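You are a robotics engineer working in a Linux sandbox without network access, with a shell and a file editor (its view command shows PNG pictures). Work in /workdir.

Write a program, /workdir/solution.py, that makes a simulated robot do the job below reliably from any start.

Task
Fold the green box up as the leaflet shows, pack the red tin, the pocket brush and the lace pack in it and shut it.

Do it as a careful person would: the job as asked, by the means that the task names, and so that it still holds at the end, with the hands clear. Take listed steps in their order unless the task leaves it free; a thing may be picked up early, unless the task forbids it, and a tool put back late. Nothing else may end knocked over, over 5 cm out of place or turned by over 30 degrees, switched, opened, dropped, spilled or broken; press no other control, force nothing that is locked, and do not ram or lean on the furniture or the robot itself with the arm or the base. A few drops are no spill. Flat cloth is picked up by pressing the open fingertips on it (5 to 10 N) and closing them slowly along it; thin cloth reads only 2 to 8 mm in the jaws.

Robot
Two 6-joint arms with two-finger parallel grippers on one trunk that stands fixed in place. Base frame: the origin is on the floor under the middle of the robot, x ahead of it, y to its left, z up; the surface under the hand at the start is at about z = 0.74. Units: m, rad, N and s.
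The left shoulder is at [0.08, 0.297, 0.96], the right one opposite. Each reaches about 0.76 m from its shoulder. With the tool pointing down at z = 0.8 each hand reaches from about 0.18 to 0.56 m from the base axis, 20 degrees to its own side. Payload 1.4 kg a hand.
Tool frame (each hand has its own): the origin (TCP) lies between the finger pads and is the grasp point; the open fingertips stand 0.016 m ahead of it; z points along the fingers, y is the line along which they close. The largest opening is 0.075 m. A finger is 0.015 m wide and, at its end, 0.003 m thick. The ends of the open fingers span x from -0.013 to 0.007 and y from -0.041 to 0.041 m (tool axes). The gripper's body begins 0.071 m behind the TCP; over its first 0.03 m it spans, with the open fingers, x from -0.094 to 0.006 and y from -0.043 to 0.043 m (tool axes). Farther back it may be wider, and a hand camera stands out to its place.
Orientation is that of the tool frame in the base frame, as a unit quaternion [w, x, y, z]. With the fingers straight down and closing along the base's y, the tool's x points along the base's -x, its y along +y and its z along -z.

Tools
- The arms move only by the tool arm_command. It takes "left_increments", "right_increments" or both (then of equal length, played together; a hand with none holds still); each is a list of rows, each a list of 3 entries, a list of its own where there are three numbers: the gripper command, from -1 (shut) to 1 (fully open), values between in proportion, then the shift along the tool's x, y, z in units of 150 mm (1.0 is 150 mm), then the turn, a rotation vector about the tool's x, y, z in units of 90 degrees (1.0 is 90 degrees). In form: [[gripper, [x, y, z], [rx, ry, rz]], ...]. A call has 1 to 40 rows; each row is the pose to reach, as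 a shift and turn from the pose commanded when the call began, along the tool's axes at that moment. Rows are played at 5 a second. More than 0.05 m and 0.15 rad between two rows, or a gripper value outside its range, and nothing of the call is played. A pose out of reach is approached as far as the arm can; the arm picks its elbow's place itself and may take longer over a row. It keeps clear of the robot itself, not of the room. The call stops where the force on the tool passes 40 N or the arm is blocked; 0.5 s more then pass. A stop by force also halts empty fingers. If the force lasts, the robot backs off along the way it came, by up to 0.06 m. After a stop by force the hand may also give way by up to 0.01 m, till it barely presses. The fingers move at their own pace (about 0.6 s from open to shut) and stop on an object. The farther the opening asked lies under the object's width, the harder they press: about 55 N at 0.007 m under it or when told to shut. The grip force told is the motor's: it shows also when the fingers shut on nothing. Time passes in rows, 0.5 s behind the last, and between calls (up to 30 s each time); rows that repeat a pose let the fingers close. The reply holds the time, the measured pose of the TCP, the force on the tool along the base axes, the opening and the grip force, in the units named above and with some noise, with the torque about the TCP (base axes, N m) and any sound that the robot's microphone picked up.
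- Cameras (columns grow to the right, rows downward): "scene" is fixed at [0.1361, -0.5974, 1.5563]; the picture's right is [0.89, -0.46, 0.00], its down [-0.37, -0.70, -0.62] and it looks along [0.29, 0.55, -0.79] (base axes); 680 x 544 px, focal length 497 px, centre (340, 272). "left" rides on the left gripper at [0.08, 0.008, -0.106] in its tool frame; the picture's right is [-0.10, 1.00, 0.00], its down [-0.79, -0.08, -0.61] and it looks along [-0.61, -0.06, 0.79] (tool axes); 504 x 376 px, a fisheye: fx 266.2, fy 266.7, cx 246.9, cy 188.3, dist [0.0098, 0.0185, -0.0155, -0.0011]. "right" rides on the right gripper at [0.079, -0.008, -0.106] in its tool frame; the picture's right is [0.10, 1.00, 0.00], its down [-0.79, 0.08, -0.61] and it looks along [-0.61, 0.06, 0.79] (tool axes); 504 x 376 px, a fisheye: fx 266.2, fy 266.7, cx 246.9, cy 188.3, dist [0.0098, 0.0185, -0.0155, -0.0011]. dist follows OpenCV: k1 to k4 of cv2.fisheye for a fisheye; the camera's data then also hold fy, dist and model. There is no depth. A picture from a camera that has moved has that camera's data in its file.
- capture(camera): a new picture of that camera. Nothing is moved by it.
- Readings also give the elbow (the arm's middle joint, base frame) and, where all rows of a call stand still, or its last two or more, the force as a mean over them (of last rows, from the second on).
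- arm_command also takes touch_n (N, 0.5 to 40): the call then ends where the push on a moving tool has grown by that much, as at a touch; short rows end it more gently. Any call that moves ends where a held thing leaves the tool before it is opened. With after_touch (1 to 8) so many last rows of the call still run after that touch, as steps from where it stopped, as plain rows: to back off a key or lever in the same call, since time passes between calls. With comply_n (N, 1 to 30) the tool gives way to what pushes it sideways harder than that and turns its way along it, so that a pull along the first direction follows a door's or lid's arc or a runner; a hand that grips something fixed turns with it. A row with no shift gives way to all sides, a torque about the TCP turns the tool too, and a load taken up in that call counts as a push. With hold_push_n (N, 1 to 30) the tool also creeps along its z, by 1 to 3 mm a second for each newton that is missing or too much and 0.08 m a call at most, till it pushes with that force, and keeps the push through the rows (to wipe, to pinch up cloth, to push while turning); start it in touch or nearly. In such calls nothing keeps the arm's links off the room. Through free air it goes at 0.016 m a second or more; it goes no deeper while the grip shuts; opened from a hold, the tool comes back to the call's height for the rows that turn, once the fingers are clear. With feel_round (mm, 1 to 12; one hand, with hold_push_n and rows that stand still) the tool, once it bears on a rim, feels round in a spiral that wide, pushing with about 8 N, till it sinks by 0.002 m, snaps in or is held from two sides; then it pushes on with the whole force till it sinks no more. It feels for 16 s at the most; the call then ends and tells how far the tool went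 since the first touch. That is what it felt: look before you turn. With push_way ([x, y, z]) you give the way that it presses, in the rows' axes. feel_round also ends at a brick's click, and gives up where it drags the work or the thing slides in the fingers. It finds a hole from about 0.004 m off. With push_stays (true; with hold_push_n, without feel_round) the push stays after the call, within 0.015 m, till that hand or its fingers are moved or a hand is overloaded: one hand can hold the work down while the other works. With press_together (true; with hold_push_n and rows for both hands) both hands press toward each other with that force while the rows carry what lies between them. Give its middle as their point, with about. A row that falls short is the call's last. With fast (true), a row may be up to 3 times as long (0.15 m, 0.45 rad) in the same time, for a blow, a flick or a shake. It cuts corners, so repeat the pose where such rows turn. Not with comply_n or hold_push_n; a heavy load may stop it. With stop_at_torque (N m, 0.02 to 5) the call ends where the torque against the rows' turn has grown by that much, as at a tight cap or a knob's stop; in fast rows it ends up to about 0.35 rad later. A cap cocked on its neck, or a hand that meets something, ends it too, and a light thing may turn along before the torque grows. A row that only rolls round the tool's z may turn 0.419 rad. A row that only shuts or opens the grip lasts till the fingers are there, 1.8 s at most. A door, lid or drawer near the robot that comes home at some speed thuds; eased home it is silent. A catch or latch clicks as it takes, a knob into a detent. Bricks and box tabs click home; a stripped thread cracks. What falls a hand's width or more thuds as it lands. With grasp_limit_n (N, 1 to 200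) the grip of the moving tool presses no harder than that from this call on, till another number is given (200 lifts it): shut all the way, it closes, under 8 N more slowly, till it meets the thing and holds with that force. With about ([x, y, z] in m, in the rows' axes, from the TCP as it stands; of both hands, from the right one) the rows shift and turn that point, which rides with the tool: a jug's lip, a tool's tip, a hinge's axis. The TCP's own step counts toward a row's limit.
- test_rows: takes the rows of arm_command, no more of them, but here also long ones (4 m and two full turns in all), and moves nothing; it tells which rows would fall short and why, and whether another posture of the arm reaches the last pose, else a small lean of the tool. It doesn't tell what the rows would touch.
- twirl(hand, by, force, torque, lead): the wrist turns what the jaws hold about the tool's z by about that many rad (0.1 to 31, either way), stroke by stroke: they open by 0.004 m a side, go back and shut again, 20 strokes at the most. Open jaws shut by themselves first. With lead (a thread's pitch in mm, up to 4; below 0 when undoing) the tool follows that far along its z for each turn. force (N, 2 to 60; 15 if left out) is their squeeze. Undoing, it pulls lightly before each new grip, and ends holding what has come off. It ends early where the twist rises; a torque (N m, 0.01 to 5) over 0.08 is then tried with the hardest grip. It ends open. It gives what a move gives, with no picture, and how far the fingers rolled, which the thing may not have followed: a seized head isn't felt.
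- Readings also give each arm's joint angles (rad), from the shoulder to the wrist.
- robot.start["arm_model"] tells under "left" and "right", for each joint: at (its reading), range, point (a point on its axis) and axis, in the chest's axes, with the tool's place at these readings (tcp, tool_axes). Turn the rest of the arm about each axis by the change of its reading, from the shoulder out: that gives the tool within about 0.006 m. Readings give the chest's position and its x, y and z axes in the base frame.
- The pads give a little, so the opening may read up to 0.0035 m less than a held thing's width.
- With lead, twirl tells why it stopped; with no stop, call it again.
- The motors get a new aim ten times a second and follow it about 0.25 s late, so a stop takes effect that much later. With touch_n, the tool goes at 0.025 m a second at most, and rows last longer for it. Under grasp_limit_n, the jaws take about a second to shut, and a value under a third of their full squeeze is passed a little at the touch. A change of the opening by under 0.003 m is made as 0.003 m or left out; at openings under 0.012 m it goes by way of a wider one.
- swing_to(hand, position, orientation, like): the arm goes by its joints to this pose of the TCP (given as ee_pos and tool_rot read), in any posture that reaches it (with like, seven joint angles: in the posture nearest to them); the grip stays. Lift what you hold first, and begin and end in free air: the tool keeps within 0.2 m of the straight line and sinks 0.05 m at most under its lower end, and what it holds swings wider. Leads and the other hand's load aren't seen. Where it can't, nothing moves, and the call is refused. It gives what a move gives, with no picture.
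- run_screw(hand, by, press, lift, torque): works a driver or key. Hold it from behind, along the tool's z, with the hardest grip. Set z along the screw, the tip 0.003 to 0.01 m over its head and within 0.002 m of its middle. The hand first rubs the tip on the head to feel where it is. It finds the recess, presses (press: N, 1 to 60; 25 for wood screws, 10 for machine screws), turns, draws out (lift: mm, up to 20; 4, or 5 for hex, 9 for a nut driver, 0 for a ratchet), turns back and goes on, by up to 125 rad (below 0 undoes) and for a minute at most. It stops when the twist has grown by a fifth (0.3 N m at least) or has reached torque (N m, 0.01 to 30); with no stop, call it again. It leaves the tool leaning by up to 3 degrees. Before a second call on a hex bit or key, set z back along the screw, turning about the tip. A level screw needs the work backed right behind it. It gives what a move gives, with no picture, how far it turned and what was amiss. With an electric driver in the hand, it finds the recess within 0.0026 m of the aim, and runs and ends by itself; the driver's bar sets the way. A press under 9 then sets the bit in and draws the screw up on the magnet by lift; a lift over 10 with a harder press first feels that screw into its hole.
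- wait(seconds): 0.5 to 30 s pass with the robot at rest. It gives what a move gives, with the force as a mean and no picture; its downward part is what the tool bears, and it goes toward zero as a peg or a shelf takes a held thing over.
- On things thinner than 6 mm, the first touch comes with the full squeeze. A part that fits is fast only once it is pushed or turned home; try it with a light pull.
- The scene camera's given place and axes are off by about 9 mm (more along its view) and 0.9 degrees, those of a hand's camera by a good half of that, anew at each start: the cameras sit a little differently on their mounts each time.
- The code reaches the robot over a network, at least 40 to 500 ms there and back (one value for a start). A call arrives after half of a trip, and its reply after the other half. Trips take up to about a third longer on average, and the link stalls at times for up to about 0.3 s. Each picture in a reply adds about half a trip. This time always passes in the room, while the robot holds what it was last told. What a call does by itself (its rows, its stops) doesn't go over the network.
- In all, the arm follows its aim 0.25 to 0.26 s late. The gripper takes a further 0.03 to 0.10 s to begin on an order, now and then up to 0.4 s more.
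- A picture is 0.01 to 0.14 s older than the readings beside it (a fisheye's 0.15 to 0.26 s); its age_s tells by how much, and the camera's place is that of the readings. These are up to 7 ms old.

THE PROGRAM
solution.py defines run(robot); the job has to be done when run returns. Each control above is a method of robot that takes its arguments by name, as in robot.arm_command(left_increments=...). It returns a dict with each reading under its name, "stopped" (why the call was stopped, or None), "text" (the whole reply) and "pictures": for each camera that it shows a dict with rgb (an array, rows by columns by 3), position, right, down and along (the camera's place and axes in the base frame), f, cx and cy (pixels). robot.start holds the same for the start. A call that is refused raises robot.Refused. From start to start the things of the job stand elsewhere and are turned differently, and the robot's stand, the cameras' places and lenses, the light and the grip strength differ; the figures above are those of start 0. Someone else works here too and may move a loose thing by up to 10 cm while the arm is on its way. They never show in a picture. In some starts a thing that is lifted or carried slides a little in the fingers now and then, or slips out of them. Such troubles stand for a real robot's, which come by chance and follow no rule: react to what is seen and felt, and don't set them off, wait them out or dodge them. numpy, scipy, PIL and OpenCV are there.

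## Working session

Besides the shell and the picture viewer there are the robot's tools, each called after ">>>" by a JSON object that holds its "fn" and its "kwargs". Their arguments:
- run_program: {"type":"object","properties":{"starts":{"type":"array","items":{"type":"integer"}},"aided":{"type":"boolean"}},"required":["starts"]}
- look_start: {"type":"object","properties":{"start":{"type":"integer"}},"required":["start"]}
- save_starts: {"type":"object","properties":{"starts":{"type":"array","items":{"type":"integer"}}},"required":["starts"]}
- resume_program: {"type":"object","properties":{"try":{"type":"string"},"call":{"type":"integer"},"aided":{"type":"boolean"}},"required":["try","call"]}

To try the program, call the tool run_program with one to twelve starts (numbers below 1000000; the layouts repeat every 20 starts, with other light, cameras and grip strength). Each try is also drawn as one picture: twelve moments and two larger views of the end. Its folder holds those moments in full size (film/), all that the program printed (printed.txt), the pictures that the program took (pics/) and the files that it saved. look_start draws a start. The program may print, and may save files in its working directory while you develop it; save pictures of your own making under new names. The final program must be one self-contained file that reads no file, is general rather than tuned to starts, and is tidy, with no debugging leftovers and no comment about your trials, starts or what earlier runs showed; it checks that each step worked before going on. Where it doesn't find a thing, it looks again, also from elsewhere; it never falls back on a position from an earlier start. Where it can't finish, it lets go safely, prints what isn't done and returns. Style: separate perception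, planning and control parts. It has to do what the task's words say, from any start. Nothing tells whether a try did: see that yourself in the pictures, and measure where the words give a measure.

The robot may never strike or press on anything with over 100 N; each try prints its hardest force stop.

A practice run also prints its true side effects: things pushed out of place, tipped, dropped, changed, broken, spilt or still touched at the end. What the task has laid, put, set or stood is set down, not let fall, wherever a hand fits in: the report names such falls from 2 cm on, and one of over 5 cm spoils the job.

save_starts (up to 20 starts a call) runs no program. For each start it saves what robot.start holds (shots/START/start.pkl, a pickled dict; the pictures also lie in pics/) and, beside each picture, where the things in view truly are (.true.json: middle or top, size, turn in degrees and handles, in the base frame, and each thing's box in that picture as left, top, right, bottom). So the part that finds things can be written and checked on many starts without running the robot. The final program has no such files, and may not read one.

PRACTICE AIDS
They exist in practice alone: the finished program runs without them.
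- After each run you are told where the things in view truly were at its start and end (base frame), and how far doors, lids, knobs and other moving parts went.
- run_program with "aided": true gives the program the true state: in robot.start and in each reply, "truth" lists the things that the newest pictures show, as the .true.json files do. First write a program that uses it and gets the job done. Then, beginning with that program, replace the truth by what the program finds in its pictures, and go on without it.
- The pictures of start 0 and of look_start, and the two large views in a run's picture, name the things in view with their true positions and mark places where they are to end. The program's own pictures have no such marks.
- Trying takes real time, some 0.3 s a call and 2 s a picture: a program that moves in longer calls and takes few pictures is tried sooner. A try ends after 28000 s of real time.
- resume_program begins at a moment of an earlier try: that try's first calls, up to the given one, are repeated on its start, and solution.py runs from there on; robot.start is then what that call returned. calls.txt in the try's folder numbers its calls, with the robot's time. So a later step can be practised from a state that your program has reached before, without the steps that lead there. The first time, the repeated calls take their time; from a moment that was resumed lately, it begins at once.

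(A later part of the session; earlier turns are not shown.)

```bash
cd /workdir && cat src/a_geometry.py src/b_arm.py src/c_box.py
```

```text
import copy
import math
import re

import cv2
import numpy as np
from scipy.optimize import least_squares

MM = 0.001
UP = np.array([0.0, 0.0, 1.0])
HANDS = ("left", "right")


class Failure(Exception):
    """A step could not be completed."""


# =============================================================================
# Geometry
# =============================================================================

def unit(v):
    v = np.asarray(v, float)
    return v / np.linalg.norm(v)


def cross(a, b):
    return np.array([a[1] * b[2] - a[2] * b[1], a[2] * b[0] - a[0] * b[2], a[0] * b[1] - a[1] * b[0]])


def rotation(vector):
    return cv2.Rodrigues(np.asarray(vector, float))[0]


def rotation_vector(matrix):
    skew = 0.5 * np.array([matrix[2, 1] - matrix[1, 2], matrix[0, 2] - matrix[2, 0], matrix[1, 0] - matrix[0, 1]])
    sine, cosine = np.linalg.norm(skew), 0.5 * (np.trace(matrix) - 1)
    if sine < 1e-4:
        return skew if cosine > 0 else cv2.Rodrigues(np.ascontiguousarray(matrix))[0].ravel()
    return skew * (math.atan2(sine, cosine) / sine)


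def turn(axis, degrees):
    return rotation(unit(axis) * math.radians(degrees))


def wrap(degrees):
    return (degrees + 180.0) % 360.0 - 180.0


class Pose:
    """A rigid transform."""

    def __init__(self, p=(0, 0, 0), R=None):
        self.p = np.array(p, float)
        self.R = np.eye(3) if R is None else np.array(R, float)

    @staticmethod
    def planar(x, y, z, yaw):
        return Pose((x, y, z), turn(UP, yaw))

    @staticmethod
    def from_quaternion(p, q):
        q = unit(q)
        size = np.linalg.norm(q[1:])
        return Pose(p, rotation(q[1:] * (2 * math.atan2(size, q[0]) / max(size, 1e-12))))

    @staticmethod
    def hinge(point, vector):
        R = rotation(vector)
        return Pose(point - R @ point, R)

    def quaternion(self):
        v = rotation_vector(self.R)
        angle = np.linalg.norm(v)
        return [math.cos(angle / 2)] + (v * (math.sin(angle / 2) / max(angle, 1e-12))).tolist()

    def yaw(self):
        return math.degrees(math.atan2(self.R[1, 0], self.R[0, 0]))

    def __matmul__(self, other):
        return Pose(self.p + self.R @ other.p, self.R @ other.R)

    def __call__(self, points):
        return np.asarray(points, float) @ self.R.T + self.p

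    def inverse(self):
        return Pose(-self.R.T @ self.p, self.R.T)

    def shifted(self, shift):
        return Pose(self.p + shift, self.R)

    def nudged(self, twist):
        return Pose(self.p + twist[:3], rotation(twist[3:]) @ self.R)

    def minus(self, other):
        return np.r_[self.p - other.p, rotation_vector(self.R @ other.R.T)]

    def towards(self, other, share):
        return self.nudged(other.minus(self) * share)


def axes_zx(z, x):
    z = unit(z)
    x = unit(np.asarray(x, float) - z * (z @ x))
    return np.column_stack([x, cross(z, x), z])


def axes_zy(z, y):
    z = unit(z)
    y = unit(np.asarray(y, float) - z * (z @ y))
    return np.column_stack([cross(y, z), y, z])


# =============================================================================
# Arm model
# =============================================================================

ARM_BASE = {"left": np.array([0.06, 0.3, 0.96]), "right": np.array([0.06, -0.3, 0.96])}
UPPER_ARM, FOREARM, WRIST_LINK = 0.264, 0.2522, 0.074
WRIST_IN_TOOL = np.array([-0.044, 0.0, -0.1663])
JOINT_STIFFNESS = np.array([70.0, 80.0, 75.0, 10.0, 9.5, 10.0])
MAX_GAP = 0.075
TIP_AHEAD = 0.016


class Posture:
    """The elbow-up posture in which an arm holds its tool at a pose."""

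    def __init__(self, hand, pose):
        base, x, z = ARM_BASE[hand], pose.R[:, 0], pose.R[:, 2]
        wrist = pose(WRIST_IN_TOOL)
        heading = math.atan2(wrist[1] - base[1], wrist[0] - base[0])
        out = np.array([math.cos(heading), math.sin(heading), 0.0])
        side = np.array([-out[1], out[0], 0.0])
        swing = math.asin(max(-1.0, min(1.0, z @ side)))
        pitch = math.atan2(z @ out, z[2]) % (2 * math.pi)
        link = math.sin(pitch) * out + math.cos(pitch) * UP
        back = math.cos(pitch) * out - math.sin(pitch) * UP
        roll = math.atan2(cross(back, x) @ z, back @ x)
        shoulder, knuckle = base + 0.02 * out, wrist - WRIST_LINK * link
        r, height = (knuckle - shoulder) @ out, knuckle[2] - shoulder[2]
        span = math.hypot(r, height)
        bend = math.acos(max(-1.0, min(1.0, (span ** 2 - UPPER_ARM ** 2 - FOREARM ** 2) / (2 * UPPER_ARM * FOREARM))))
        lift = math.atan2(r, height) - math.atan2(FOREARM * math.sin(bend), UPPER_ARM + FOREARM * math.cos(bend))
        elbow = shoulder + UPPER_ARM * (math.sin(lift) * out + math.cos(lift) * UP)
        nod = pitch - lift - bend - 0.24
        self.joints = np.array([heading, lift, bend + 0.24, nod, swing, roll])
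        self.points = [base, shoulder, elbow, knuckle, wrist, wrist]
        self.axes = [UP, side, side, side, back, z]
        self.margin = min((UPPER_ARM + FOREARM - 0.004 - span) * 10, 2.814 - bend, 1.536 - abs(nod),
                          1.536 - abs(swing), 2.059 - abs(roll), 2.059 - lift, lift + 1.536)
        self.masses = [(1.5, (shoulder + elbow) / 2), (1.0, (elbow + knuckle) / 2), (0.45, knuckle), (0.4, wrist),
                       (0.7, wrist + 0.07 * z)]

    def torques(self, wrench, origin):
        return np.array([axis @ (wrench[3:] + cross(origin - point, wrench[:3]))
                         for point, axis in zip(self.points, self.axes)])

    def stiffness(self, point):
        """The force that it takes to hold a point of the tool off its place, per metre."""
        jacobian = np.array([cross(axis, point - origin) for origin, axis in zip(self.points, self.axes)])
        return np.linalg.inv(jacobian.T @ (jacobian / JOINT_STIFFNESS[:, None]) + np.eye(3) / 2000)

    def turned(self, pose, changes):
        for point, axis, change in list(zip(self.points, self.axes, changes))[::-1]:
            pose = Pose.hinge(point, axis * change) @ pose
        return pose

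    def gravity_torques(self):
        return np.array([sum(9.81 * m * cross(UP, c - point) @ axis for m, c in self.masses[first:])
                         for first, point, axis in zip((0, 0, 1, 3, 4, 4), self.points, self.axes)])


def forward(hand, joints):
    """The tool pose at given joint angles."""
    heading, lift, elbow, nod, swing, roll = joints
    out = np.array([math.cos(heading), math.sin(heading), 0.0])

    def pitched(angle):
        return math.sin(angle) * out + math.cos(angle) * UP

    link, back = pitched(lift + elbow + nod), pitched(lift + elbow + nod + math.pi / 2)
    wrist = (ARM_BASE[hand] + 0.02 * out + UPPER_ARM * pitched(lift) + FOREARM * pitched(lift + elbow - 0.24)
             + WRIST_LINK * link)
    z = math.cos(swing) * link + math.sin(swing) * cross(UP, out)
    R = axes_zx(z, math.cos(roll) * back + math.sin(roll) * cross(z, back))
    return Pose(wrist - R @ WRIST_IN_TOOL, R)


# Balls (x, y, z, radius in mm, tool frame) that cover one finger, from its pad outward, and the rest of the hand.
FINGER_BALLS = np.array([[4, 1.5, 13, 3], [-3, 1.5, 13, 3], [-11, 1.5, 13, 3], [3, 3, 3, 4], [-20, 3, 3, 4],
                         [1, 5.5, -12, 6], [-14, 5.5, -12, 6], [-30, 5.5, -12, 6], [-2, 10, -28, 10], [-22, 10, -28, 10],
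                         [-42, 10, -30, 10], [-6, 15, -46, 14], [-34, 15, -48, 14], [-62, 15, -54, 12],
                         [-6, 15, -64, 14], [-42, 15, -64, 14], [-80, 15, -65, 13]]) * MM
HAND_BALLS = np.array([[x, y, -86, 16] for x in (-9, -32, -56, -79) for y in (-30, 0, 30)]
                      + [[-44, 0, -112, 34], [-44, 0, -140, 34], [-44, 0, -166, 38],
                         [25, 0, -115, 10], [52, 0, -115, 10], [83, 0, -112, 20]]) * MM
FINGER_COUNT = 2 * len(FINGER_BALLS)


def arm_balls(hand, pose, gap):
    """Centres and radii of balls that cover an arm; the fingers' come first."""
    finger = FINGER_BALLS + [0, gap / 2, 0, 0]
    tool = np.vstack([finger, finger * [1, -1, 1, 1], HAND_BALLS])
    posture = Posture(hand, pose)
    _, shoulder, elbow, knuckle, wrist, _ = posture.points
    links = [wrist + 0.05 * posture.axes[4], wrist - 0.05 * posture.axes[4], *np.linspace(knuckle, elbow, 5),
             *np.linspace(elbow, shoulder, 5)[1:]]
    return np.vstack([pose(tool[:, :3]), links]), np.r_[tool[:, 3], 0.034, 0.034, np.full(9, 0.05)]


class Calibration:
    """Maps what an arm's motors report to where its tool and camera truly are."""

    MEAN = np.r_[np.zeros(6), np.radians([0.03, 0.04, 0.75, 0.2]), np.zeros(6)]
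    SPREAD = np.r_[np.radians([1.2, 1.2, 1.2, 2.2, 2.0, 2.0]), np.radians([0.03, 0.05, 0.3, 0.3]),
                   [0.006] * 3, [0.008] * 3]

    def __init__(self, hand, values=None):
        self.hand = hand
        self.values = self.MEAN.copy() if values is None else values

    def true(self, read, posture=None):
        posture = posture or Posture(self.hand, read)
        return posture.turned(read, self.values[:6] + np.r_[0, self.values[6:10], 0] * posture.gravity_torques())

    def read(self, true, rounds=3):
        read = true
        for _ in range(rounds):
            read = read.nudged(true.minus(self.true(read)))
        return read

    def mount(self, nominal):
        return nominal.nudged(self.values[10:])


# =============================================================================
# Box model: panels on hinges, in mm on the flat blank. The roll-over front wall
# lies towards -y, the lid towards +y; side +1 is at +x and side -1 at -x.
# =============================================================================

TABLE_Z = 0.74
CARD = 3 * MM
HALF_WIDTH, HALF_DEPTH, WALL_HEIGHT = 91.5, 81.5, 58.0


def mirrored(outline, x=1, y=1):
    return [(a * x, b * y) for a, b in outline][::x * y]


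def symmetric(half):
    return half + mirrored(half, x=-1)


class Panel:
    def __init__(self, name, parent, pivot, axis, outline):
        self.name, self.parent = name, parent
        self.pivot, self.axis = np.array([*pivot, 0.0]) * MM, np.array([*axis, 0.0])
        self.outline = np.array(outline, float) * MM
        edges = np.roll(self.outline, -1, 0) - self.outline
        self.normals = np.column_stack([edges[:, 1], -edges[:, 0]]) / np.linalg.norm(edges, axis=1)[:, None]
        self.offsets = np.sum(self.normals * self.outline, 1)
        self.length = self.reach().max() / MM

    def reach(self):
        """How far each corner lies out from the hinge."""
        return (self.outline - self.pivot[:2]) @ cross(UP, self.axis)[:2]

    def beyond(self, xy):
        """How far points lie outside the outline (negative inside)."""
        return (xy @ self.normals.T - self.offsets).max(-1)


def make_panels():
    side = [(91.5, -78.2), (149.4, -78.2), (149.4, 78.2), (91.5, 78.2)]
    ear = [(95, 78.2), (147.5, 78.2), (147.5, 117.5), (137.3, 137.7), (95, 137.7)]
    wing = [(87.1, 144.9), (99.7, 148.9), (112.5, 159.6), (125.3, 177.6), (136.6, 199.9), (136.6, 266), (87.1, 285.3)]
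    panels = [Panel("base", None, (0, 0), (1, 0), symmetric([(91.5, -81.5), (91.5, 81.5)])),
              Panel("front", "base", (0, -81.5), (-1, 0), symmetric([(91, -139.5), (91, -81.5)])),
              Panel("rim", "front", (0, -139.5), (-1, 0), symmetric([(88.3, -146.3), (88.3, -139.5)])),
              Panel("inner", "rim", (0, -146.3), (-1, 0), symmetric([(85.8, -202.4), (88.3, -146.3)])),
              Panel("back", "base", (0, 81.5), (1, 0), symmetric([(91, 81.5), (91, 139.5)])),
              Panel("lid", "back", (0, 139.5), (1, 0), symmetric([(87.1, 139.5), (87.1, 292.7)])),
              Panel("flap", "lid", (0, 292.7), (1, 0), symmetric([(82, 292.7), (70.3, 342.4)]))]
    for s in (1, -1):
        panels += [Panel(("side", s), "base", (91.5 * s, 0), (0, -s), mirrored(side, s)),
                   Panel(("front ear", s), ("side", s), (0, -78.2), (-1, 0), mirrored(ear, s, -1)),
                   Panel(("back ear", s), ("side", s), (0, 78.2), (1, 0), mirrored(ear, s)),
                   Panel(("wing", s), "lid", (87.1 * s, 0), (0, -s), mirrored(wing, s))]
    return {panel.name: panel for panel in panels}


PANELS = make_panels()
HINGES = [name for name in PANELS if name != "base"]


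def hinges_above(name):
    return [] if name == "base" else [name] + hinges_above(PANELS[name].parent)


def family(name):
    """A panel and all that hang on it."""
    return [other for other in HINGES if name in hinges_above(other)]


def edge_samples(panel, step=0.006):
    """Points along a panel's outline and the outward direction at each."""
    points, outward = [], []
    for a, b, normal in zip(panel.outline, np.roll(panel.outline, -1, 0), panel.normals):
        count = max(1, round(np.linalg.norm(b - a) / step))
        points += [[*(a + (b - a) * (k + 0.5) / count), 0.0] for k in range(count)]
        outward += [[*normal, 0.0]] * count
    points = np.array(points)
    on_tab = (points[:, 1] < -202 * MM) & (abs(abs(points[:, 0]) - 50.5 * MM) < 15.5 * MM)
    points[on_tab, 1] -= 2.6 * MM
    return points, np.array(outward)


EDGES = {name: edge_samples(panel) for name, panel in PANELS.items()}


class Box:
    """Where the box stands (origin on the table under its middle) and its fold angles in degrees."""

    def __init__(self, pose, angles=None):
        self.pose = pose
        self.angles = {name: 0.0 for name in HINGES} | (angles or {})

    def folded(self, angles):
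        return Box(self.pose, self.angles | angles)

    def frames(self):
        frames = {"base": self.pose @ Pose((0, 0, CARD / 2))}
        for name in HINGES:
            panel = PANELS[name]
            frames[name] = frames[panel.parent] @ Pose.hinge(panel.pivot, panel.axis * math.radians(self.angles[name]))
        return frames

    def at(self, x, y, z):
        return self.pose(np.array([x, y, z]) * MM)

    def on(self, name, x, y, z=0.0):
        return self.frames()[name](np.array([x, y, z]) * MM)

    def crease(self, name, along=0.0):
        """A hinge's frame, `along` mm from its middle: x runs out over the unfolded panel, z off its parent."""
        panel = PANELS[name]
        out, corners = cross(UP, panel.axis), panel.outline[np.argsort(panel.reach())[:2]]
        origin = panel.pivot + panel.axis * (np.r_[corners.mean(0), 0] @ panel.axis - along * MM)
        return self.frames()[panel.parent] @ Pose(origin, axes_zx(UP, out))

    def way(self, x, y, z):
        return self.pose.R @ unit([x, y, z])

    def depths(self, origin, rays, frames=None):
        """Distance along each ray to the nearest panel, and that panel's index (-1 for none)."""
        nearest, index = np.full(len(rays), np.inf), np.full(len(rays), -1)
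        for k, (name, frame) in enumerate((frames or self.frames()).items()):
            o, d = (origin - frame.p) @ frame.R, rays @ frame.R
            t = -o[2] / np.where(abs(d[:, 2]) < 1e-9, 1e-9, d[:, 2])
            hit = (t > 0) & (t < nearest) & (PANELS[name].beyond(o[:2] + d[:, :2] * t[:, None]) < 0.3 * MM)
            nearest[hit], index[hit] = t[hit], k
        return nearest, index
```

```bash
cd /workdir && cat src/d_vision.py src/e_planning.py
```

```text
# =============================================================================
# Perception
# =============================================================================

FINGERTIP_MARKS = np.array([[6.4, -39, 16], [6.4, 39, 16]]) * MM


class View:
    """One picture with its lens and the best known pose of its camera."""

    def __init__(self, picture, name):
        self.name, self.rgb = name, np.asarray(picture["rgb"])
        u, _, vt = np.linalg.svd(np.column_stack([picture["right"], picture["down"], picture["along"]]))
        self.given = self.pose = Pose(picture["position"], u @ vt)
        self.focal = np.array([picture["f"], picture.get("fy", picture["f"])], float)
        self.centre = np.array([picture["cx"], picture["cy"]], float)
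        self.lens = np.array(picture["dist"], float) if picture.get("model") == "fisheye" else None
        self.doubt = (0.02, 0.08)
        self.read = None
        r, g, b = self.rgb.astype(np.float32).transpose(2, 0, 1)
        self.green = cv2.GaussianBlur(np.minimum(g - r, 2 * (g - b)) / (g + r + 14), (0, 0), 0.7)
        self.bright = cv2.GaussianBlur(g, (0, 0), 0.6)
        self.blocked = np.zeros(g.shape, np.float32)

    def stretch(self, angle):
        a2 = angle * angle
        return 1 + a2 * (self.lens[0] + a2 * (self.lens[1] + a2 * (self.lens[2] + a2 * self.lens[3])))

    def project(self, points, pose=None):
        pose = pose or self.pose
        q = (np.asarray(points, float) - pose.p) @ pose.R
        if self.lens is None:
            return q[..., :2] / np.maximum(q[..., 2:], 1e-3) * self.focal + self.centre
        r = np.linalg.norm(q[..., :2], axis=-1) + 1e-12
        angle = np.minimum(np.arctan2(r, q[..., 2]), 1.5)
        return q[..., :2] * (angle * self.stretch(angle) / r)[..., None] * self.focal + self.centre

    def rays(self, pixels):
        m = (np.asarray(pixels, float) - self.centre) / self.focal
        r = np.linalg.norm(m, axis=-1) + 1e-12
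        angle = np.arctan(r) if self.lens is None else np.minimum(r, 1.5)
        for _ in range(0 if self.lens is None else 5):
            angle = np.minimum(r / self.stretch(angle), 1.5)
        return np.concatenate([m * (np.sin(angle) / r)[..., None], np.cos(angle)[..., None]], -1) @ self.pose.R.T

    def block(self, centres, radii, own=False):
        """Marks the parts of the picture that some balls hide."""
        if own:
            kept = np.r_[:FINGER_COUNT + 15]
            centres, radii = centres[kept], radii[kept] + np.where(kept < FINGER_COUNT, 2 * MM, 5 * MM)
        ring = np.radians(np.arange(0, 360, 30))
        ring = np.outer(np.cos(ring), self.pose.R[:, 0]) + np.outer(np.sin(ring), self.pose.R[:, 1])
        rims = self.project(centres[:, None] + ring * radii[:, None, None]).astype(np.int32)
        ahead = (centres - self.pose.p) @ self.pose.R[:, 2] > radii
        half = FINGER_COUNT // 2
        groups = [np.r_[:half], np.r_[half:2 * half], np.r_[2 * half:2 * half + 12]]
        groups += [np.r_[k - 1, k] for k in range(2 * half + 13, len(centres)) if k != 2 * half + 18]
        for group in groups:
            if ahead[group].any():
                cv2.fillConvexPoly(self.blocked, cv2.convexHull(rims[group[ahead[group]]].reshape(-1, 2)), 1.0)

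    def shows(self, pixels, border=4):
        height, width = self.green.shape
        inside = np.all((pixels > border) & (pixels < np.array([width, height]) - 1 - border), -1)
        if self.lens is not None:
            inside &= np.linalg.norm((pixels - self.centre) / self.focal, axis=-1) < 1.06
        return inside & (sample(self.blocked, pixels) < 0.5)


def sample(image, pixels):
    flat = np.asarray(pixels, np.float32).reshape(-1, 2)
    if not len(flat):
        return np.zeros(pixels.shape[:-1] + image.shape[2:], image.dtype)
    grid = np.resize(flat, (-(-len(flat) // 1024), 1024, 2))
    values = cv2.remap(image, grid[..., 0], grid[..., 1], cv2.INTER_LINEAR, borderMode=cv2.BORDER_REPLICATE)
    return values.reshape((-1,) + image.shape[2:])[:len(flat)].reshape(pixels.shape[:-1] + image.shape[2:])


def find_fingertips(views):
    """Pixels of the two open fingertips, from pictures of one hand over changing backgrounds."""
    bright = np.percentile([view.bright for view in views], 85, axis=0).astype(np.float32)
    tips = []
    for u, v in np.round(views[0].project(views[0].read(FINGERTIP_MARKS), views[0].given)).astype(int):
        window = cv2.resize(bright[v - 35:v + 45, u - 45:u + 45], None, fx=4, fy=4, interpolation=cv2.INTER_CUBIC)
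        dark = window < 0.55 * np.percentile(window, 5) + 0.45 * np.median(window[:80])
        _, labels, stats, _ = cv2.connectedComponentsWithStats(dark.astype(np.uint8))
        finger = labels == 1 + stats[1:, cv2.CC_STAT_AREA].argmax()
        top = np.flatnonzero(finger.sum(1) >= 8)[0]
        tips.append([(np.flatnonzero(finger[top + 8]).mean() + 0.5) / 4 - 45.5 + u, top / 4 - 35.5 + v])
    return np.array(tips)


class Outline:
    """The points of the box's outline in one view, matched to edges found in the picture."""

    def __init__(self, view, box, reach):
        frames = box.frames()
        panel, local, points, outward, along = [], [], [], [], []
        for k, (name, frame) in enumerate(frames.items()):
            xyz, out = EDGES[name]
            eye = frame.inverse()(view.pose.p)
            cut_edge_seen = np.sum((eye - xyz) * out, 1) > 0
            xyz = xyz + np.outer(np.where(cut_edge_seen, -0.5 * MM, 1.5 * MM) * np.sign(eye[2]), UP)
            panel.append(np.full(len(xyz), k))
            local.append(xyz)
            points.append(frame(xyz))
            outward.append((out + np.outer(np.where(cut_edge_seen, -0.1, 0.1) * np.sign(eye[2]), UP)) @ frame.R.T)
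            along.append(np.cross(UP, out) @ frame.R.T)
        panel, local, points, outward, along = map(np.concatenate, (panel, local, points, outward, along))
        pixels = view.project(points)
        tangent = view.project(points + along * MM) - pixels
        normal = tangent[:, ::-1] * [1, -1] / (np.linalg.norm(tangent, axis=1)[:, None] + 1e-9)
        normal *= np.where(np.sum(normal * (view.project(points + outward * MM) - pixels), 1) < 0, -1, 1)[:, None]
        keep = np.flatnonzero(view.shows(pixels))
        for distance in (1.5, 4.0, 7.0):
            keep = keep[box.depths(view.pose.p, view.rays(pixels[keep] + normal[keep] * distance), frames)[1] < 0]
        found, shift = self.search(view, pixels[keep], normal[keep], reach)
        self.view, self.expected = view, panel[keep]
        keep = keep[found]
        self.panel, self.local, self.normal = panel[keep], local[keep], normal[keep]
        self.target = pixels[keep] + self.normal * shift[found, None]

    @staticmethod
    def search(view, pixels, normal, reach):
        """The step from green to anything else that lies nearest along each normal."""
        steps = np.arange(-reach - 3, reach + 3.1, 0.5)
        lines = pixels[:, None] + normal[:, None] * steps[:, None]
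        green, rows = sample(view.green, lines), np.arange(len(pixels))
        drop = np.where((green[:, :-6] > 0.12) & (green[:, 6:] < 0.1), green[:, :-6] - green[:, 6:], 0)
        drop *= np.exp(-0.5 * (steps[3:-3] / reach) ** 2)
        best = drop.argmax(1)
        window = best[:, None] + np.arange(6)
        weight = np.maximum(green[:, :-1] - green[:, 1:], 0)[rows[:, None], window] ** 2 + 1e-12
        shift = np.sum(weight * (steps[window] + 0.25), 1) / weight.sum(1) + 0.5
        edge = pixels + normal * shift[:, None]
        lit = sample(view.bright, edge + normal * 3.5) > 0.55 * sample(view.bright, edge - normal * 2)
        return (drop[rows, best] > 0.08) & lit & view.shows(edge + normal * 2), shift

    def linearise(self, box, free):
        """Pixel errors and their slopes by the box's pose, the free hinges and the camera's pose."""
        frames, view = box.frames(), self.view
        R = np.array([frame.R for frame in frames.values()])[self.panel]
        points = np.einsum("nij,nj->ni", R, self.local) + np.array([frame.p for frame in frames.values()])[self.panel]
        pixels = view.project(points)
        slope = np.column_stack([np.sum((view.project(points + step) - pixels) * self.normal, 1) / 1e-5
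                                 for step in np.eye(3) * 1e-5])
        by_box = [slope, np.cross(points - box.pose.p, slope)]
        for name in free:
            moved = np.array([name in hinges_above(other) for other in frames])[self.panel]
            frame, panel = frames[name], PANELS[name]
            by_box.append((np.cross(points - frame(panel.pivot), slope) @ frame.R @ panel.axis * moved)[:, None])
        by_camera = -np.hstack([slope, np.cross(points - view.pose.p, slope)])
        return np.sum((pixels - self.target) * self.normal, 1), np.hstack(by_box), by_camera


class Fit:
    """Adjusts a box (and, a little, the cameras) until its outline lies on the edges in the views."""

    def __init__(self, views, box, slide, hinges=None, reaches=(16, 10, 6, 4, 3), tip=1e-4):
        hinges = hinges or {}
        self.views, self.free = [copy.copy(view) for view in views], list(hinges)
        spread = np.r_[slide, slide, tip / 10, tip, tip, slide * 8, np.radians(list(hinges.values())),
                       np.repeat([view.doubt for view in views], 3)]
        own = 6 + len(hinges)
        x = np.zeros(len(spread))

        def apply():
            self.box = Box(box.pose.nudged(x[:6]), box.angles | {
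                name: box.angles[name] + math.degrees(change) for name, change in zip(hinges, x[6:own])})
            for k, view in enumerate(self.views):
                view.pose = views[k].pose.nudged(x[own + 6 * k:own + 6 * k + 6])

        apply()
        for reach in reaches:
            self.outlines = [Outline(view, self.box, reach) for view in self.views]
            noise = max(reach / 5, 0.5)
            for _ in range(3):
                self.information, gradient, self.errors = np.diag(spread ** -2.0), x / spread ** 2, []
                for k, outline in enumerate(self.outlines):
                    error, by_box, by_camera = outline.linearise(self.box, self.free)
                    slopes = np.zeros((len(error), len(x)))
                    slopes[:, :own], slopes[:, own + 6 * k:own + 6 * k + 6] = by_box, by_camera
                    weighted = slopes.T / (2 * noise * (1 + (error / noise) ** 2)) ** 2
                    self.information += weighted @ slopes
                    gradient += weighted @ error
                    self.errors.append(error)
                x = x - np.linalg.solve(self.information, gradient)
                apply()
        self.covariance = np.linalg.inv(self.information)
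        self.doubt = dict(zip(hinges, np.degrees(np.sqrt(np.diag(self.covariance)[6:own]))))
        self.matched = sum(int(np.sum(abs(error) < 1.2)) for error in self.errors)
        self.expected = sum(len(outline.expected) for outline in self.outlines)


def calibrate(views, blank):
    """Both arms' errors and the blank's pose, from hand pictures of the flat blank."""
    sights, marks = [], []
    for view in views:
        fit = Fit([view], blank, 1e-5, reaches=(40, 30, 24, 16, 10, 6, 4, 3))
        if fit.matched >= 50 and fit.matched > 0.45 * fit.expected:
            noise = fit.covariance[6:, 6:] + np.diag([0.5 * MM] * 3 + [0.002] * 3) ** 2
            sights.append((view, Posture(view.name, view.read), blank.pose.inverse() @ fit.views[0].pose,
                           np.linalg.cholesky(np.linalg.inv(noise)).T))
    for hand in HANDS:
        own = [view for view in views if view.name == hand]
        if sum(sight[0].name == hand for sight in sights) < 3:
            raise Failure("the %s hand's camera does not see the blank well enough" % hand)
        marks.append((own[0], find_fingertips(own)))

    def unpack(x):
        return ({hand: Calibration(hand, Calibration.MEAN + x[16 * k:16 * k + 16] * Calibration.SPREAD)
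                 for k, hand in enumerate(HANDS)},
                blank.pose.nudged(np.r_[x[32:34] * 0.03, x[34] * MM, 0, 0, x[35] * 0.1]))

    def residuals(x):
        arms, pose = unpack(x)
        out = [x]
        for view, posture, seen, weight in sights:
            arm = arms[view.name]
            camera = arm.true(view.read, posture) @ arm.mount(view.read.inverse() @ view.given)
            out.append(weight @ camera.minus(pose @ seen))
        for view, tips in marks:
            mount = arms[view.name].mount(view.read.inverse() @ view.given)
            out.append((view.project(FINGERTIP_MARKS, mount) - tips).ravel() / 0.5)
        return np.concatenate(out)

    solution = least_squares(residuals, np.zeros(36), max_nfev=6)
    solution = least_squares(residuals, solution.x, loss="soft_l1", f_scale=2.0, max_nfev=6)
    arms, pose = unpack(solution.x)
    return arms, Box(pose), float(np.sqrt(np.mean(solution.fun ** 2)))


def search_blank(views):
    """A coarse pose of the flat blank: its shape matched against the green seen on the table."""
    cell, size = 0.006, 256
    xs, ys = (np.arange(size) - 60) * cell, (np.arange(size) - 140) * cell
    ground = np.stack([*np.meshgrid(xs, ys, indexing="ij"), np.full((size, size), TABLE_Z + CARD)], -1)
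    evidence = np.zeros((size, size))
    for view in views:
        pixels = view.project(ground)
        green, bright = sample(view.green, pixels), sample(view.bright, pixels)
        seen = view.shows(pixels) & ((ground - view.pose.p) @ view.pose.R[:, 2] > 0.05)
        evidence += seen * np.where(green > 0.12, 1.0, np.where(bright > 70, -0.6, -0.05))
    spectrum = np.fft.rfft2(evidence)
    offsets = np.stack(np.meshgrid(*[np.fft.fftfreq(size, 1 / (size * cell))] * 2, indexing="ij"), -1)
    best = (-np.inf,)
    for yaw in range(0, 360, 4):
        local = offsets @ turn(UP, yaw)[:2, :2]
        near = np.linalg.norm(local, axis=-1) < 0.37
        shape = np.zeros((size, size))
        shape[near] = np.min([panel.beyond(local[near]) for panel in PANELS.values()], 0) < 2 * MM
        score = np.fft.irfft2(spectrum * np.conj(np.fft.rfft2(shape)), (size, size)) / shape.sum()
        i, j = np.unravel_index(score.argmax(), score.shape)
        best = max(best, (score[i, j], xs[i], ys[j], yaw))
    return Box(Pose.planar(best[1], best[2], TABLE_Z, best[3])), best[0]


# =============================================================================
# Planning: waypoints, free space and ways through it
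# =============================================================================

TIP = (-3, 0, 16)


class Way:
    """A waypoint: a true tool pose, the opening, the wrench that the tool exerts and the folds that it has made there."""

    def __init__(self, pose, opening, wrench=None, folds=None):
        self.pose, self.opening, self.folds = pose, opening, folds
        self.wrench = np.zeros(6) if wrench is None else wrench

    def pushing(self, force, at=TIP):
        """The same waypoint with a force exerted at a point of the tool (mm)."""
        force = np.asarray(force, float)
        return Way(self.pose, self.opening, self.wrench + np.r_[force, cross(self.pose.R @ at * MM, force)], self.folds)

    def folding(self, folds):
        return Way(self.pose, self.opening, self.wrench, folds)

    def moved(self, shift):
        return Way(shift @ self.pose, self.opening, (self.wrench.reshape(2, 3) @ shift.R.T).ravel(), self.folds)

    def backed(self, distance):
        """The waypoint some mm back along the fingers."""
        return Way(self.pose.shifted(-self.pose.R[:, 2] * distance * MM), self.opening, None, self.folds)

    def raised(self, height):
        return Way(self.pose.shifted(UP * height * MM), self.opening, None, self.folds)


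def place(R, point, opening, at=TIP):
    """The waypoint that puts a point of the tool (mm) on a point of the room, with an opening in mm."""
    return Way(Pose(np.asarray(point) - R @ at * MM, R), opening * MM)


class Stroke:
    """Waypoints played at a speed in mm a row, and a pause after them. A firm stroke may use so many N to keep its path."""

    def __init__(self, ways, speed=10, hold=0.0, firm=0.0, **options):
        self.ways, self.speed, self.hold, self.firm, self.options = ways, speed, hold, firm, options


class Slab:
    """A cuboid to keep clear of."""

    def __init__(self, pose, size):
        self.pose, self.half = pose, np.array(size) / 2

    def distance(self, points):
        outside = abs((points - self.pose.p) @ self.pose.R) - self.half
        return np.linalg.norm(np.maximum(outside, 0), axis=-1) + np.minimum(outside.max(-1), 0)


ROBOT_PLATE = Slab(Pose((-0.025, 0, 0.775)), (0.35, 0.8, 0.2))
ROBOT_POST = Slab(Pose((0, 0, 1.3)), (0.08, 0.08, 0.8))


def other(hand):
    return HANDS[1 - HANDS.index(hand)]


class Planner:
    """Judges and finds moves among the box, the other things on the table and the robot itself."""

    def __init__(self, arms):
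        self.arms, self.slabs = arms, {}
        self.box, self.frames = None, {}

    def set_box(self, box):
        self.box, self.frames = box, box.frames()

    def clearance(self, hand, way, touched=None):
        """The least gap to things in the room; the fingers may meet the table and what is `touched`."""
        centres, radii = arm_balls(hand, way.pose, way.opening)
        skip = 0 if touched is None else FINGER_COUNT
        gaps = centres[:, 2] - TABLE_Z
        gaps[:skip] = np.inf
        for name, frame in (self.box.folded(way.folds).frames() if way.folds else self.frames).items():
            local = (centres - frame.p) @ frame.R
            gap = np.hypot(np.maximum(PANELS[name].beyond(local[:, :2]), 0), local[:, 2]) - CARD / 2
            if skip and (name in touched or frame.R[2, 2] > 0.995 and frame.p[2] < TABLE_Z + 2 * CARD):
                gap[:skip] = np.inf
            gaps = np.minimum(gaps, gap)
        for name, slab in self.slabs.items():
            first = skip if skip and name in touched else 0
            gaps[first:] = np.minimum(gaps[first:], slab.distance(centres[first:]))
        return float((gaps - radii).min())

    def self_clearance(self, hand, command, opening, partner):
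        """What is left of the gap that the robot keeps between a commanded hand and the rest of itself."""
        centres, radii = arm_balls(hand, command, opening)
        gaps = np.minimum(ROBOT_PLATE.distance(centres), ROBOT_POST.distance(centres)) - 0.01
        gaps[-4:] = np.inf
        if partner is not None:
            others, sizes = partner
            gaps = np.minimum(gaps, (np.linalg.norm(centres[:, None] - others, axis=-1) - sizes).min(1) - 0.015)
        return float((gaps - radii).min())

    def balls(self, hand, way):
        return arm_balls(hand, self.arms.command(hand, way), way.opening)

    def rate(self, hand, strokes, touched=(), partner=None, floor=-np.inf, shift=None):
        """How comfortable a move is: 1 is ample, below 0 cannot be done. `partner` is the other hand's waypoint."""
        ways = [way for stroke in strokes for way in stroke.ways]
        ways = [stroke.ways[-1] for stroke in strokes][::-1] + ways[::max(1, len(ways) // 8)]
        rating, rolls, commands = 1.0, [], []
        for k, way in enumerate(ways):
            ways[k] = way.moved(shift) if shift else way
            commands.append(self.arms.command(hand, ways[k], 1))
            posture = Posture(hand, commands[-1])
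            rolls.append(posture.joints[5])
            rating = min(rating, (posture.margin - 0.03) / 0.25)
            if rating <= floor:
                return rating
        if np.abs(np.diff(rolls[len(strokes):])).max(initial=0) > 2.0:
            return -1.0
        partner = partner and self.balls(other(hand), partner)
        for way, command in zip(ways, commands):
            rating = min(rating, self.clearance(hand, way, touched) / 0.012,
                         self.self_clearance(hand, command, way.opening, partner) / 0.012)
            if rating <= floor:
                break
        return rating

    def choose(self, options, touched=(), partner=None, least=0.0, shift=None):
        """The best of some (penalty, hand, strokes), with its rating."""
        best = (-np.inf, -np.inf, None, None)
        for penalty, hand, strokes in sorted(options, key=lambda option: option[0]):
            if 1 - penalty <= best[0]:
                break
            rating = self.rate(hand, strokes, touched, partner, max(best[0] + penalty, least), shift)
            if rating > least and rating - penalty > best[0]:
                best = (rating - penalty, rating, hand, strokes)
        return best[1:]

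    def lifted(self, hand, way, height):
        """A reachable waypoint about `height` above another."""
        inward = unit((ARM_BASE[hand] - way.pose.p) * [1, 1, 0])
        for pull in np.arange(0, 0.2, 0.02):
            pose = way.pose.shifted(UP * height + inward * pull)
            if Posture(hand, self.arms.calibration[hand].read(pose, 1)).margin > 0.05:
                return Way(pose, way.opening)
        return way

    def sweep(self, hand, start, goal):
        """Waypoints along which the joints turn evenly."""
        arm = self.arms.calibration[hand]
        first, last = (Posture(hand, arm.read(way.pose)).joints for way in (start, goal))
        count = math.ceil(max(np.max(abs(last - first) * [1.6, 1.6, 1.3, 1, 1, 1]) / 0.115, 1))
        return [Way(arm.true(forward(hand, first + (last - first) * share)),
                    start.opening + (goal.opening - start.opening) * share)
                for share in np.arange(1, count) / count] + [goal]

    def transit(self, hand, goal):
        """A free way from where a hand is to a waypoint, lifted as high as that takes."""
        start = Way(self.arms.way[hand].pose, self.arms.way[hand].opening)
        partner = self.balls(other(hand), self.arms.way[other(hand)])

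        def room(way):
            return min(self.clearance(hand, way),
                       self.self_clearance(hand, self.arms.command(hand, way, 1), way.opening, partner) + 0.01)

        wanted = min(0.015, room(start) - 0.002, room(goal) - 0.002)
        best = (-np.inf, None)
        for level in (None, 0.86, 0.9, 0.95, 1.0, 1.06):
            stops = [start, goal]
            if level:
                stops[1:1] = [self.lifted(hand, way, level - way.pose.p[2]) for way in stops if way.pose.p[2] < level]
            path = [way for a, b in zip(stops, stops[1:]) for way in self.sweep(hand, a, b)]
            gap = min(map(room, path))
            if gap >= wanted:
                return path
            best = max(best, (gap, path), key=lambda found: found[0])
        return best[1]
```

```bash
cd /workdir && cat src/f_folds.py src/g_control.py
```

```text
# =============================================================================
# Planning: the strokes that fold a crease
# =============================================================================

KEEP = 0.57  # the share of a held fold that the card keeps


def polar(radius, degrees):
    return radius * np.array([math.cos(math.radians(degrees)), math.sin(math.radians(degrees))])


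def spaced(first, last, step):
    return np.linspace(first, last, max(1, math.ceil(abs(last - first) / step)) + 1)


class Stance:
    """How a hand stands at a crease: spun about its fingers, and tilted along the crease.

    Points are (x, z) in mm in the crease's frame; `lean` turns the hand the way the crease folds.
    """

    def __init__(self, crease, spin, tilt):
        self.crease = crease
        self.R = turn((1, 0, 0), tilt) @ axes_zy(-UP, (1, 0, 0)) @ turn(UP, spin)
        self.outer = round(self.R[0, 1])
        slope = self.R[2, 0] if abs(tilt) < 60 else 0
        self.corner = -3 if abs(slope) < 0.05 else 7 if slope < 0 else -13

    def way(self, point, lean, gap, finger=0, opening=None, force=(0, 0)):
        """Puts the outer (1) or inner (-1) fingertip, or the middle between them (0), on a point."""
        at = (self.corner, self.outer * finger * gap / 2, 16)
        way = place(self.crease.R @ turn((0, -1, 0), lean) @ self.R, self.crease([point[0] * MM, 0, point[1] * MM]),
                    gap if opening is None else opening, at)
        return way.pushing(self.crease.R @ [force[0], 0, force[1]], at)


def pry(stance, length, angle, top):
    """Lifts a panel off the table: one fingertip presses it by the crease, the other grips its edge."""
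    foot, gap = 5.0, length - 5.0

    def held(lean, opening, press):
        point = polar(foot + lean / 12, lean) + polar(1.5, lean + 90)
        return stance.way(point, lean - 3, gap, -1, opening, (0, -press))

    def spread(height, inner=0.0, outer=0.0):
        way = stance.way((foot - 2, height), -2.8, gap + 6, -1, force=(0, -inner))
        return way.pushing(-UP * outer, (stance.corner, stance.outer * (gap + 6) / 2, 16))

    eased = 0.55 * top + 8
    gripping = held(0, 0, 20).pushing(-UP * 3, (stance.corner, stance.outer * gap / 2, 16))
    return [Stroke([spread(30 + length * math.sin(math.radians(angle))), spread(10)], 10),
            Stroke([spread(1.5), spread(1.5, 20, 3)], 5),
            Stroke([gripping] * 3, 10, hold=0.5, grasp_limit_n=15),
            Stroke([gripping] * 3 + [held(lean, 0, 21) for lean in spaced(0, top, 10)], 6, hold=2.0),
            Stroke([held(eased, 0, 18)], 10),
            Stroke([held(eased, gap + 12, 6), held(eased, gap + 12, 0).backed(25)], 10, grasp_limit_n=200)]


def swing(stance, radius, angle, top, press, hold):
    """Turns a clamped panel about its crease, holds it there, eases it back and lets go."""
    def held(at, gap=0, force=0):
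        return stance.way(polar(radius, at), at - 90, gap).pushing(-UP * force)

    rest = max(KEEP * top + 3, min(angle, 80))
    return [Stroke([held(at, 0, press) for at in spaced(angle, top, 12)], 11, hold=hold),
            Stroke([held(at) for at in spaced(top, rest, 12)] + [held(rest, gap) for gap in (12, 20, 28)], 12)]


def raise_and_swing(stance, length, angle, top):
    """Shuts the jaws on a half-raised panel while lifting with its edge, then swings it on to `top`."""
    depth = min(length * math.sin(math.radians(angle)) - 3, 24)

    def closing(at, slack=0.0, force=0.0):
        gap = depth / math.tan(math.radians(at)) + 3 / math.sin(math.radians(at))
        tip = polar(length, at) + [1.5 + slack, -depth]
        return stance.way(tip, 0, min(gap + 2 * slack, 75), 1, force=(0, -force))

    around = closing(angle, 6)
    gaps = spaced(depth / math.tan(math.radians(angle)), 0, 3.5)
    strokes = [Stroke([around.backed(depth + 15), around], 10),
               Stroke([closing(math.degrees(math.atan2(depth, gap)), 0, 3) for gap in gaps], 6),
               *swing(stance, length - depth, 90, top, 4, 7.0)]
    return strokes + [Stroke([strokes[-1].ways[-1].backed(depth + 15)], 15)]


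def press_over(stance, length, angle, top):
    """Presses on the edge of a standing panel and walks it over and down."""
    def on_edge(at, force, above=0.0):
        tip = polar(length, at) + [0, 1.5 * abs(math.cos(math.radians(at))) + above]
        return stance.way(tip, 0, 0, force=(-0.25 * force if at < 115 else 0, -force))

    rest = KEEP * top
    return [Stroke([on_edge(angle, 0, 25), on_edge(angle, 0, 5)], 10),
            Stroke([on_edge(angle, 0), on_edge(angle + 2, 5)], 4),
            Stroke([on_edge(at, np.interp(at, (110, 150), (5, 8))) for at in spaced(angle, top, 12)[1:]], 6, hold=9.0,
                   firm=10, settle=1.2),
            Stroke([on_edge(at, 0) for at in spaced(top, rest + 15, 10)] + [on_edge(rest + 15, 0, 25)], 8)]


def roll_ear(stance, angle, top):
    """Clamps an upright ear from above and rolls it about its crease."""
    around = stance.way(polar(36, angle), angle - 90, 30)
    strokes = [Stroke([around.backed(40), around], 10), *swing(stance, 36, angle, top, 5, 6.0)]
    return strokes + [Stroke([strokes[-1].ways[-1].backed(40)], 15)]


def carry(stance, angle, shift):
    """Clamps a standing wall and slides the whole box by a rigid shift."""
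    around, held = (stance.way(polar(34, angle), angle - 90, gap) for gap in (30, 0))
    count = math.ceil(max(np.linalg.norm((shift @ held.pose).minus(held.pose) * [1, 1, 1, 0, 0, 0.3]) / 0.03, 1))
    ways = [Way((held.pose.towards(shift @ held.pose, share)).shifted(UP * MM), 0.0) for share in np.arange(count + 1) / count]
    free = Way(ways[-1].pose, around.opening)
    return [Stroke([around.backed(40), around], 10), Stroke([held] * 2), Stroke(ways, 12),
            Stroke([free, free, free.backed(40)], 12)]


def roll_over(stance, pried):
    """Raises the front wall and rolls the inner wall over it.

    The inner fingertip pushes near the rim, so that the rim's crease gives first, then slides down to the tabs.
    The outer finger takes over the front wall, and the jaws squeeze the tabs over the base to their slots.
    """
    front, rim, inner = (PANELS[name].length for name in ("front", "rim", "inner"))
    #          front wall, rim, inner wall, fingertip from the edge, lean, outer finger's slack
    stages = np.array([[0, 0, pried, 18, -30, 0], [35, 4, pried + 5, 21, -30, 10], [65, 6, pried + 8, 25, -25, 20],
                       [88, 8, pried + 12, 30, -18, 20], [90, 25, 38, 32, -12, 16], [90, 55, 40, 32, -8, 12],
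                       [90, 80, 42, 31, -4, 5], [90, 90, 45, 22, 0, 0], [90, 90, 50, 12, 2, 0], [90, 90, 62, 11, 3, 0],
                       [90, 88, 74, 11, 3, 0]])

    def way(up, over, down, inset, lean, slack):
        edge = polar(front, up) + polar(rim, up + over) + polar(inner, up + over + down)
        slope, across = max(up + over + down, 105 + lean), polar(1, lean)
        tip = edge - polar(inset, slope) + polar(3, slope - 90) + polar(2.1, lean - 45)
        gap = (polar(front, up) + polar(1.5, up - 90) - tip) @ across + slack
        return stance.way(tip, lean, float(np.clip(min(gap, (tip[1] - 8) / max(-across[1], 0.01)), 0, 75)), -1)

    def run(first, last):
        return [way(*np.array([np.interp(at, range(len(stages)), column) for column in stages.T]))
                for at in spaced(first, last, 0.34)]

    def pinch(gap):
        return stance.way((-0.5, 15), 3, gap, 1, gap if gap > 10 else 0)

    def lever(lean, couple, press):
        held = stance.way(np.array([-3.5, front]) + polar(43, lean - 90), lean, 9.8, 1, 0, (0, -press))
        held.wrench[3:] += stance.crease.R @ [0, -couple, 0]
        return held

    begin, free = way(*stages[0]), stance.way((-3.4, 19), 0, 30)
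    before = Way(begin.pose.shifted(stance.crease.R[:, 0] * 10 * MM), 0.0)
    return [Stroke([before.raised(35), before], 10), Stroke(run(0, 3), 8, firm=8), Stroke(run(3, 10), 5, firm=12),
            Stroke([pinch(gap) for gap in (19, 15, 9.8, 9.8, 9.8, 9.8)], 5),
            Stroke([lever(*step) for step in ((3, 1, 14), (5, 1.8, 16), (8, 2.4, 18), (12, 2.6, 18), (14, 2.8, 18))], 5),
            Stroke([lever(3, 0, 0)] + [free] * 3 + [free.backed(70)], 12)]


def lid_point(back, lid, along, off):
    """A point so many mm along the lid and off its outside, in the frame of the back wall's crease."""
    return polar(PANELS["back"].length, back) + polar(along, back + lid) + polar(off, back + lid - 90)


def flap_point(back, lid, flap, along, off):
    slope = back + lid + flap
    return lid_point(back, lid, PANELS["lid"].length, 0) + polar(along, slope) + polar(off, slope - 90)


def raise_back(stance, back, lid, flap):
    """Stands the back wall up with the lid on it: the shut fingers push on the root of the flap."""
    def way(at, off=0.0, push=0.0):
        lean = np.interp(at, (0, 90), (-52, -30))
        tip = flap_point(at, lid, flap, 10, 4.5 + off) + polar(3, lean - 90)
        force = polar(push, at + 180) + polar(push * 0.4, at + 90)
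        return stance.way(tip, lean, 0, force=force).folding({"back": at})

    rest, top = 50, 96 - lid
    return [Stroke([way(back, 15).raised(12).backed(35), way(back, 15).raised(12), way(back, 8)], 10),
            Stroke([way(back), way(back, 0, 3)], 4),
            Stroke([way(at, 0, 3) for at in spaced(back, top, 6)], 9, hold=7.0),
            Stroke([way(at, 0, 1.5) for at in spaced(top, rest, 8)] + [way(rest, 15), way(rest, 15).backed(40)], 12)]


def shut(stance, back, lid, flap):
    """Pushes the lid over with the rear fingertip; the front one folds the flap in behind the rim."""
    def way(wall, cover, lean, gap, off=0.0, force=0.0, tuck=flap):
        slope = max(wall + cover, 106 + lean)
        blunt = 3 * max(1 - gap / 6, 0) * max(math.sin(math.radians(lean - slope + 270)), 0)
        tip = (lid_point(wall, cover, PANELS["lid"].length, 0) - polar(48, slope) + polar(3 + blunt + off, slope - 90)
               + polar(2.1, lean - 135))
        folds = {"back": wall, "lid": cover, "flap": tuck}
        return stance.way(tip, lean, gap, 1, force=polar(force, slope + 105)).folding(folds)

    def tucking(cover, tuck, force):
        reach = lid_point(90, cover, 105, 3) - flap_point(90, cover, tuck, 30, 3)
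        lean, gap = math.degrees(math.atan2(reach[1], reach[0])), np.linalg.norm(reach) - 3
        at = (stance.corner, -stance.outer * gap / 2, 16)
        push = polar(force, 180 + cover + tuck)
        return way(90, cover, lean, gap, 0, 1, tuck).pushing(stance.crease.R @ [push[0], 0, push[1]], at)

    before = way(back, lid, -50, 0, 15)
    rising = [way(wall, lid, -50, 0, 0, 1.5) for wall in spaced(back, 90, 8)]
    over = [way(90, cover, -48, 0, 0, 2) for cover in spaced(lid, 55, 8)[1:]]
    down = way(90, 90, -10, 66)
    return [Stroke([before.backed(50), before], 10), Stroke(rising + over, 8, firm=5),
            Stroke([way(90, 55, -42, 72, 0, 2), way(90, 58, -22, 72, 0, 2), tucking(60, flap, 0)], 6, firm=5),
            Stroke([tucking(61, tuck, 4) for tuck in spaced(flap, 115, 15)[1:]], 5, firm=7),
            Stroke([tucking(cover, 115, 4) for cover in spaced(61, 77, 4)[1:]], 5, firm=7),
            Stroke([way(90, 78, 14, 56, 0, 3), way(90, 79, 0, 66, 0, 3), way(90, 82, -10, 66, 0, 4)], 5),
            Stroke([down.pushing(-UP * force, (stance.corner, stance.outer * 33, 16)) for force in (6, 16)], 5, hold=2.0),
            Stroke([down, down.raised(50)], 10)]


def pin(R, point, opening, force, drag=(0, 0, 0)):
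    """Presses the fingertips on a point of the card."""
    down = place(R, point, opening)
    return [Stroke([down.backed(70), down.raised(8)], 15),
            Stroke([down, down.pushing(-UP * force), down.pushing(drag - UP * force)], 6)]
# =============================================================================
# Control
# =============================================================================

class Arms:
    """Both arms, moved by true tool poses in the base frame."""

    def __init__(self, robot):
        self.robot, self.reply = robot, robot.start
        self.calibration = {hand: Calibration(hand) for hand in HANDS}
        self.commanded = {hand: self.read(hand) for hand in HANDS}
        self.way = {hand: Way(self.pose(hand), self.gap(hand)) for hand in HANDS}
        self.effort = {hand: np.zeros(3) for hand in HANDS}
        self.adrift, self.clicks = set(), 0

    def read(self, hand):
        return Pose.from_quaternion(self.reply[hand + "_ee_pos"], self.reply[hand + "_tool_rot"])

    def pose(self, hand):
        return self.calibration[hand].true(self.read(hand))

    def gap(self, hand):
        return self.reply[hand + "_finger_gap"]

    def force(self, hand):
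        return np.array(self.reply.get(hand + "_mean force", self.reply[hand + "_contact_force"]))

    def recalibrate(self, calibration):
        self.calibration = calibration
        for hand in HANDS:
            self.way[hand] = Way(calibration[hand].true(self.commanded[hand]), self.way[hand].opening)

    def command(self, hand, way, rounds=3):
        """The motor pose that holds a waypoint: the soft joints are wound up to give its wrench."""
        read = self.calibration[hand].read(way.pose, rounds)
        if not way.wrench.any():
            return read
        posture = Posture(hand, read)
        return posture.turned(read, posture.torques(way.wrench, read.p) / JOINT_STIFFNESS)

    def rows(self, hand, path):
        start = self.commanded[hand]
        return [[min(1.0, max(-1.0, 2 * way.opening / MAX_GAP - 1)), (start.R.T @ (pose.p - start.p) / 0.15).tolist(),
                 (rotation_vector(start.R.T @ pose.R) / (math.pi / 2)).tolist()] for pose, way in path]

    def interpolate(self, hand, ways, speed):
        path = [(self.commanded[hand], self.way[hand])]
        for way in ways:
            begin = path[-1][1]
            changes = np.array([way.pose.minus(begin.pose), self.command(hand, way).minus(path[-1][0])])
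            count = max(1, math.ceil(np.linalg.norm(changes[:, :3], axis=1).max() / (speed * MM) - 1e-6),
                        math.ceil(np.linalg.norm(changes[:, 3:], axis=1).max() / min(0.135, speed / 100)))
            for share in np.arange(1, count + 1) / count:
                between = Way(begin.pose.towards(way.pose, share), begin.opening + (way.opening - begin.opening) * share,
                              begin.wrench + (way.wrench - begin.wrench) * share)
                path.append((self.command(hand, between), between))
        return path[1:]

    def move(self, ways, speed=42, **options):
        """Moves the hands through their waypoints together. Returns why it stopped, if it did."""
        paths = {hand: self.interpolate(hand, own, speed) for hand, own in ways.items()}
        count = max(map(len, paths.values()))
        paths = {hand: path + path[-1:] * (count - len(path)) for hand, path in paths.items()}
        for first in range(0, count, 40):
            part = {hand: path[first:first + 40] for hand, path in paths.items()}
            self.reply = self.robot.arm_command(
                **{hand + "_increments": self.rows(hand, path) for hand, path in part.items()}, **options)
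            stopped, text, idle = self.reply["stopped"], self.reply["text"], dict(self.way)
            self.clicks += "".join(re.findall(r"heard:.*", text)).count("click")
            short = re.search(r"hand out of reach.*?row (\d+).*", text)
            for hand, path in part.items():
                self.commanded[hand], self.way[hand] = path[int(short[1]) - 1 if short else -1]
            if stopped or short:
                self.adrift.update(HANDS)
            for hand in HANDS if stopped else ():
                self.commanded[hand], self.way[hand] = self.read(hand), Way(self.pose(hand), self.way[hand].opening)
            slipped = re.search(r"stopped in row (\d+).*left the tool", text)
            if slipped and not short:
                left = {hand: [way for _, way in path[first + int(slipped[1]) - 1:]] for hand, path in paths.items()}
                return self.move({hand: [way] for hand, way in idle.items() if way.wrench.any()} | left, speed, **options)
            if stopped or short:
                return stopped or short[0]
        return None

    def follow(self, hand, ways, speed, limit, settle=0.0, **options):
        """Moves a hand from waypoint to waypoint, adding the force (up to `limit`) that keeps its tips on the path."""
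        tip = np.array(TIP) * MM
        for count, way in enumerate(ways + ways[-1:] * (6 if settle else 0)):
            stopped = self.move({hand: [way.pushing(self.effort[hand])]}, speed, **options)
            if stopped:
                return stopped
            goal = way.pose(tip)
            error = goal - self.pose(hand)(tip)
            spent = np.linalg.norm(self.effort[hand]) > 0.99 * limit
            if count >= len(ways) - 1 and (np.linalg.norm(error) < settle * MM or spent):
                break
            effort = self.effort[hand] + 0.8 * Posture(hand, self.read(hand)).stiffness(goal) @ error
            self.effort[hand] = effort * min(1.0, limit / np.linalg.norm(effort))
        return None

    def travel(self, hand, ways):
        """Moves a hand through free air, and makes sure of its commanded pose if that was in doubt."""
        stopped = self.move({hand: ways})
        pose = self.commanded[hand]
        if not stopped and (hand in self.adrift or np.linalg.norm(self.read(hand).p - pose.p) > 6 * MM):
            try:
                self.reply = self.robot.swing_to(hand=hand, position=pose.p.tolist(), orientation=pose.quaternion(),
                                                 like=list(self.reply[hand + "_joint angles"]))
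                self.adrift.discard(hand)
            except self.robot.Refused:
                pass
        return stopped

    def wait(self, seconds):
        self.reply = self.robot.wait(seconds=seconds)

    def play(self, hand, strokes):
        """Plays strokes until one is stopped. Returns why, if one was."""
        for stroke in strokes:
            if stroke.firm:
                stopped = self.follow(hand, stroke.ways, stroke.speed, stroke.firm, **stroke.options)
            else:
                stopped, self.effort[hand] = self.move({hand: stroke.ways}, stroke.speed, **stroke.options), np.zeros(3)
            if stopped:
                return stopped
            if stroke.hold:
                self.wait(stroke.hold)
        return None

    def look(self, name):
        view = View(self.robot.capture(camera=name)["pictures"][name], name)
        if name in HANDS:
            view.read, arm = self.read(name), self.calibration[name]
            view.pose = arm.true(view.read) @ arm.mount(view.read.inverse() @ view.given)
        for hand in HANDS:
            view.block(*arm_balls(hand, self.pose(hand), self.gap(hand)), own=hand == name)
        return view
```

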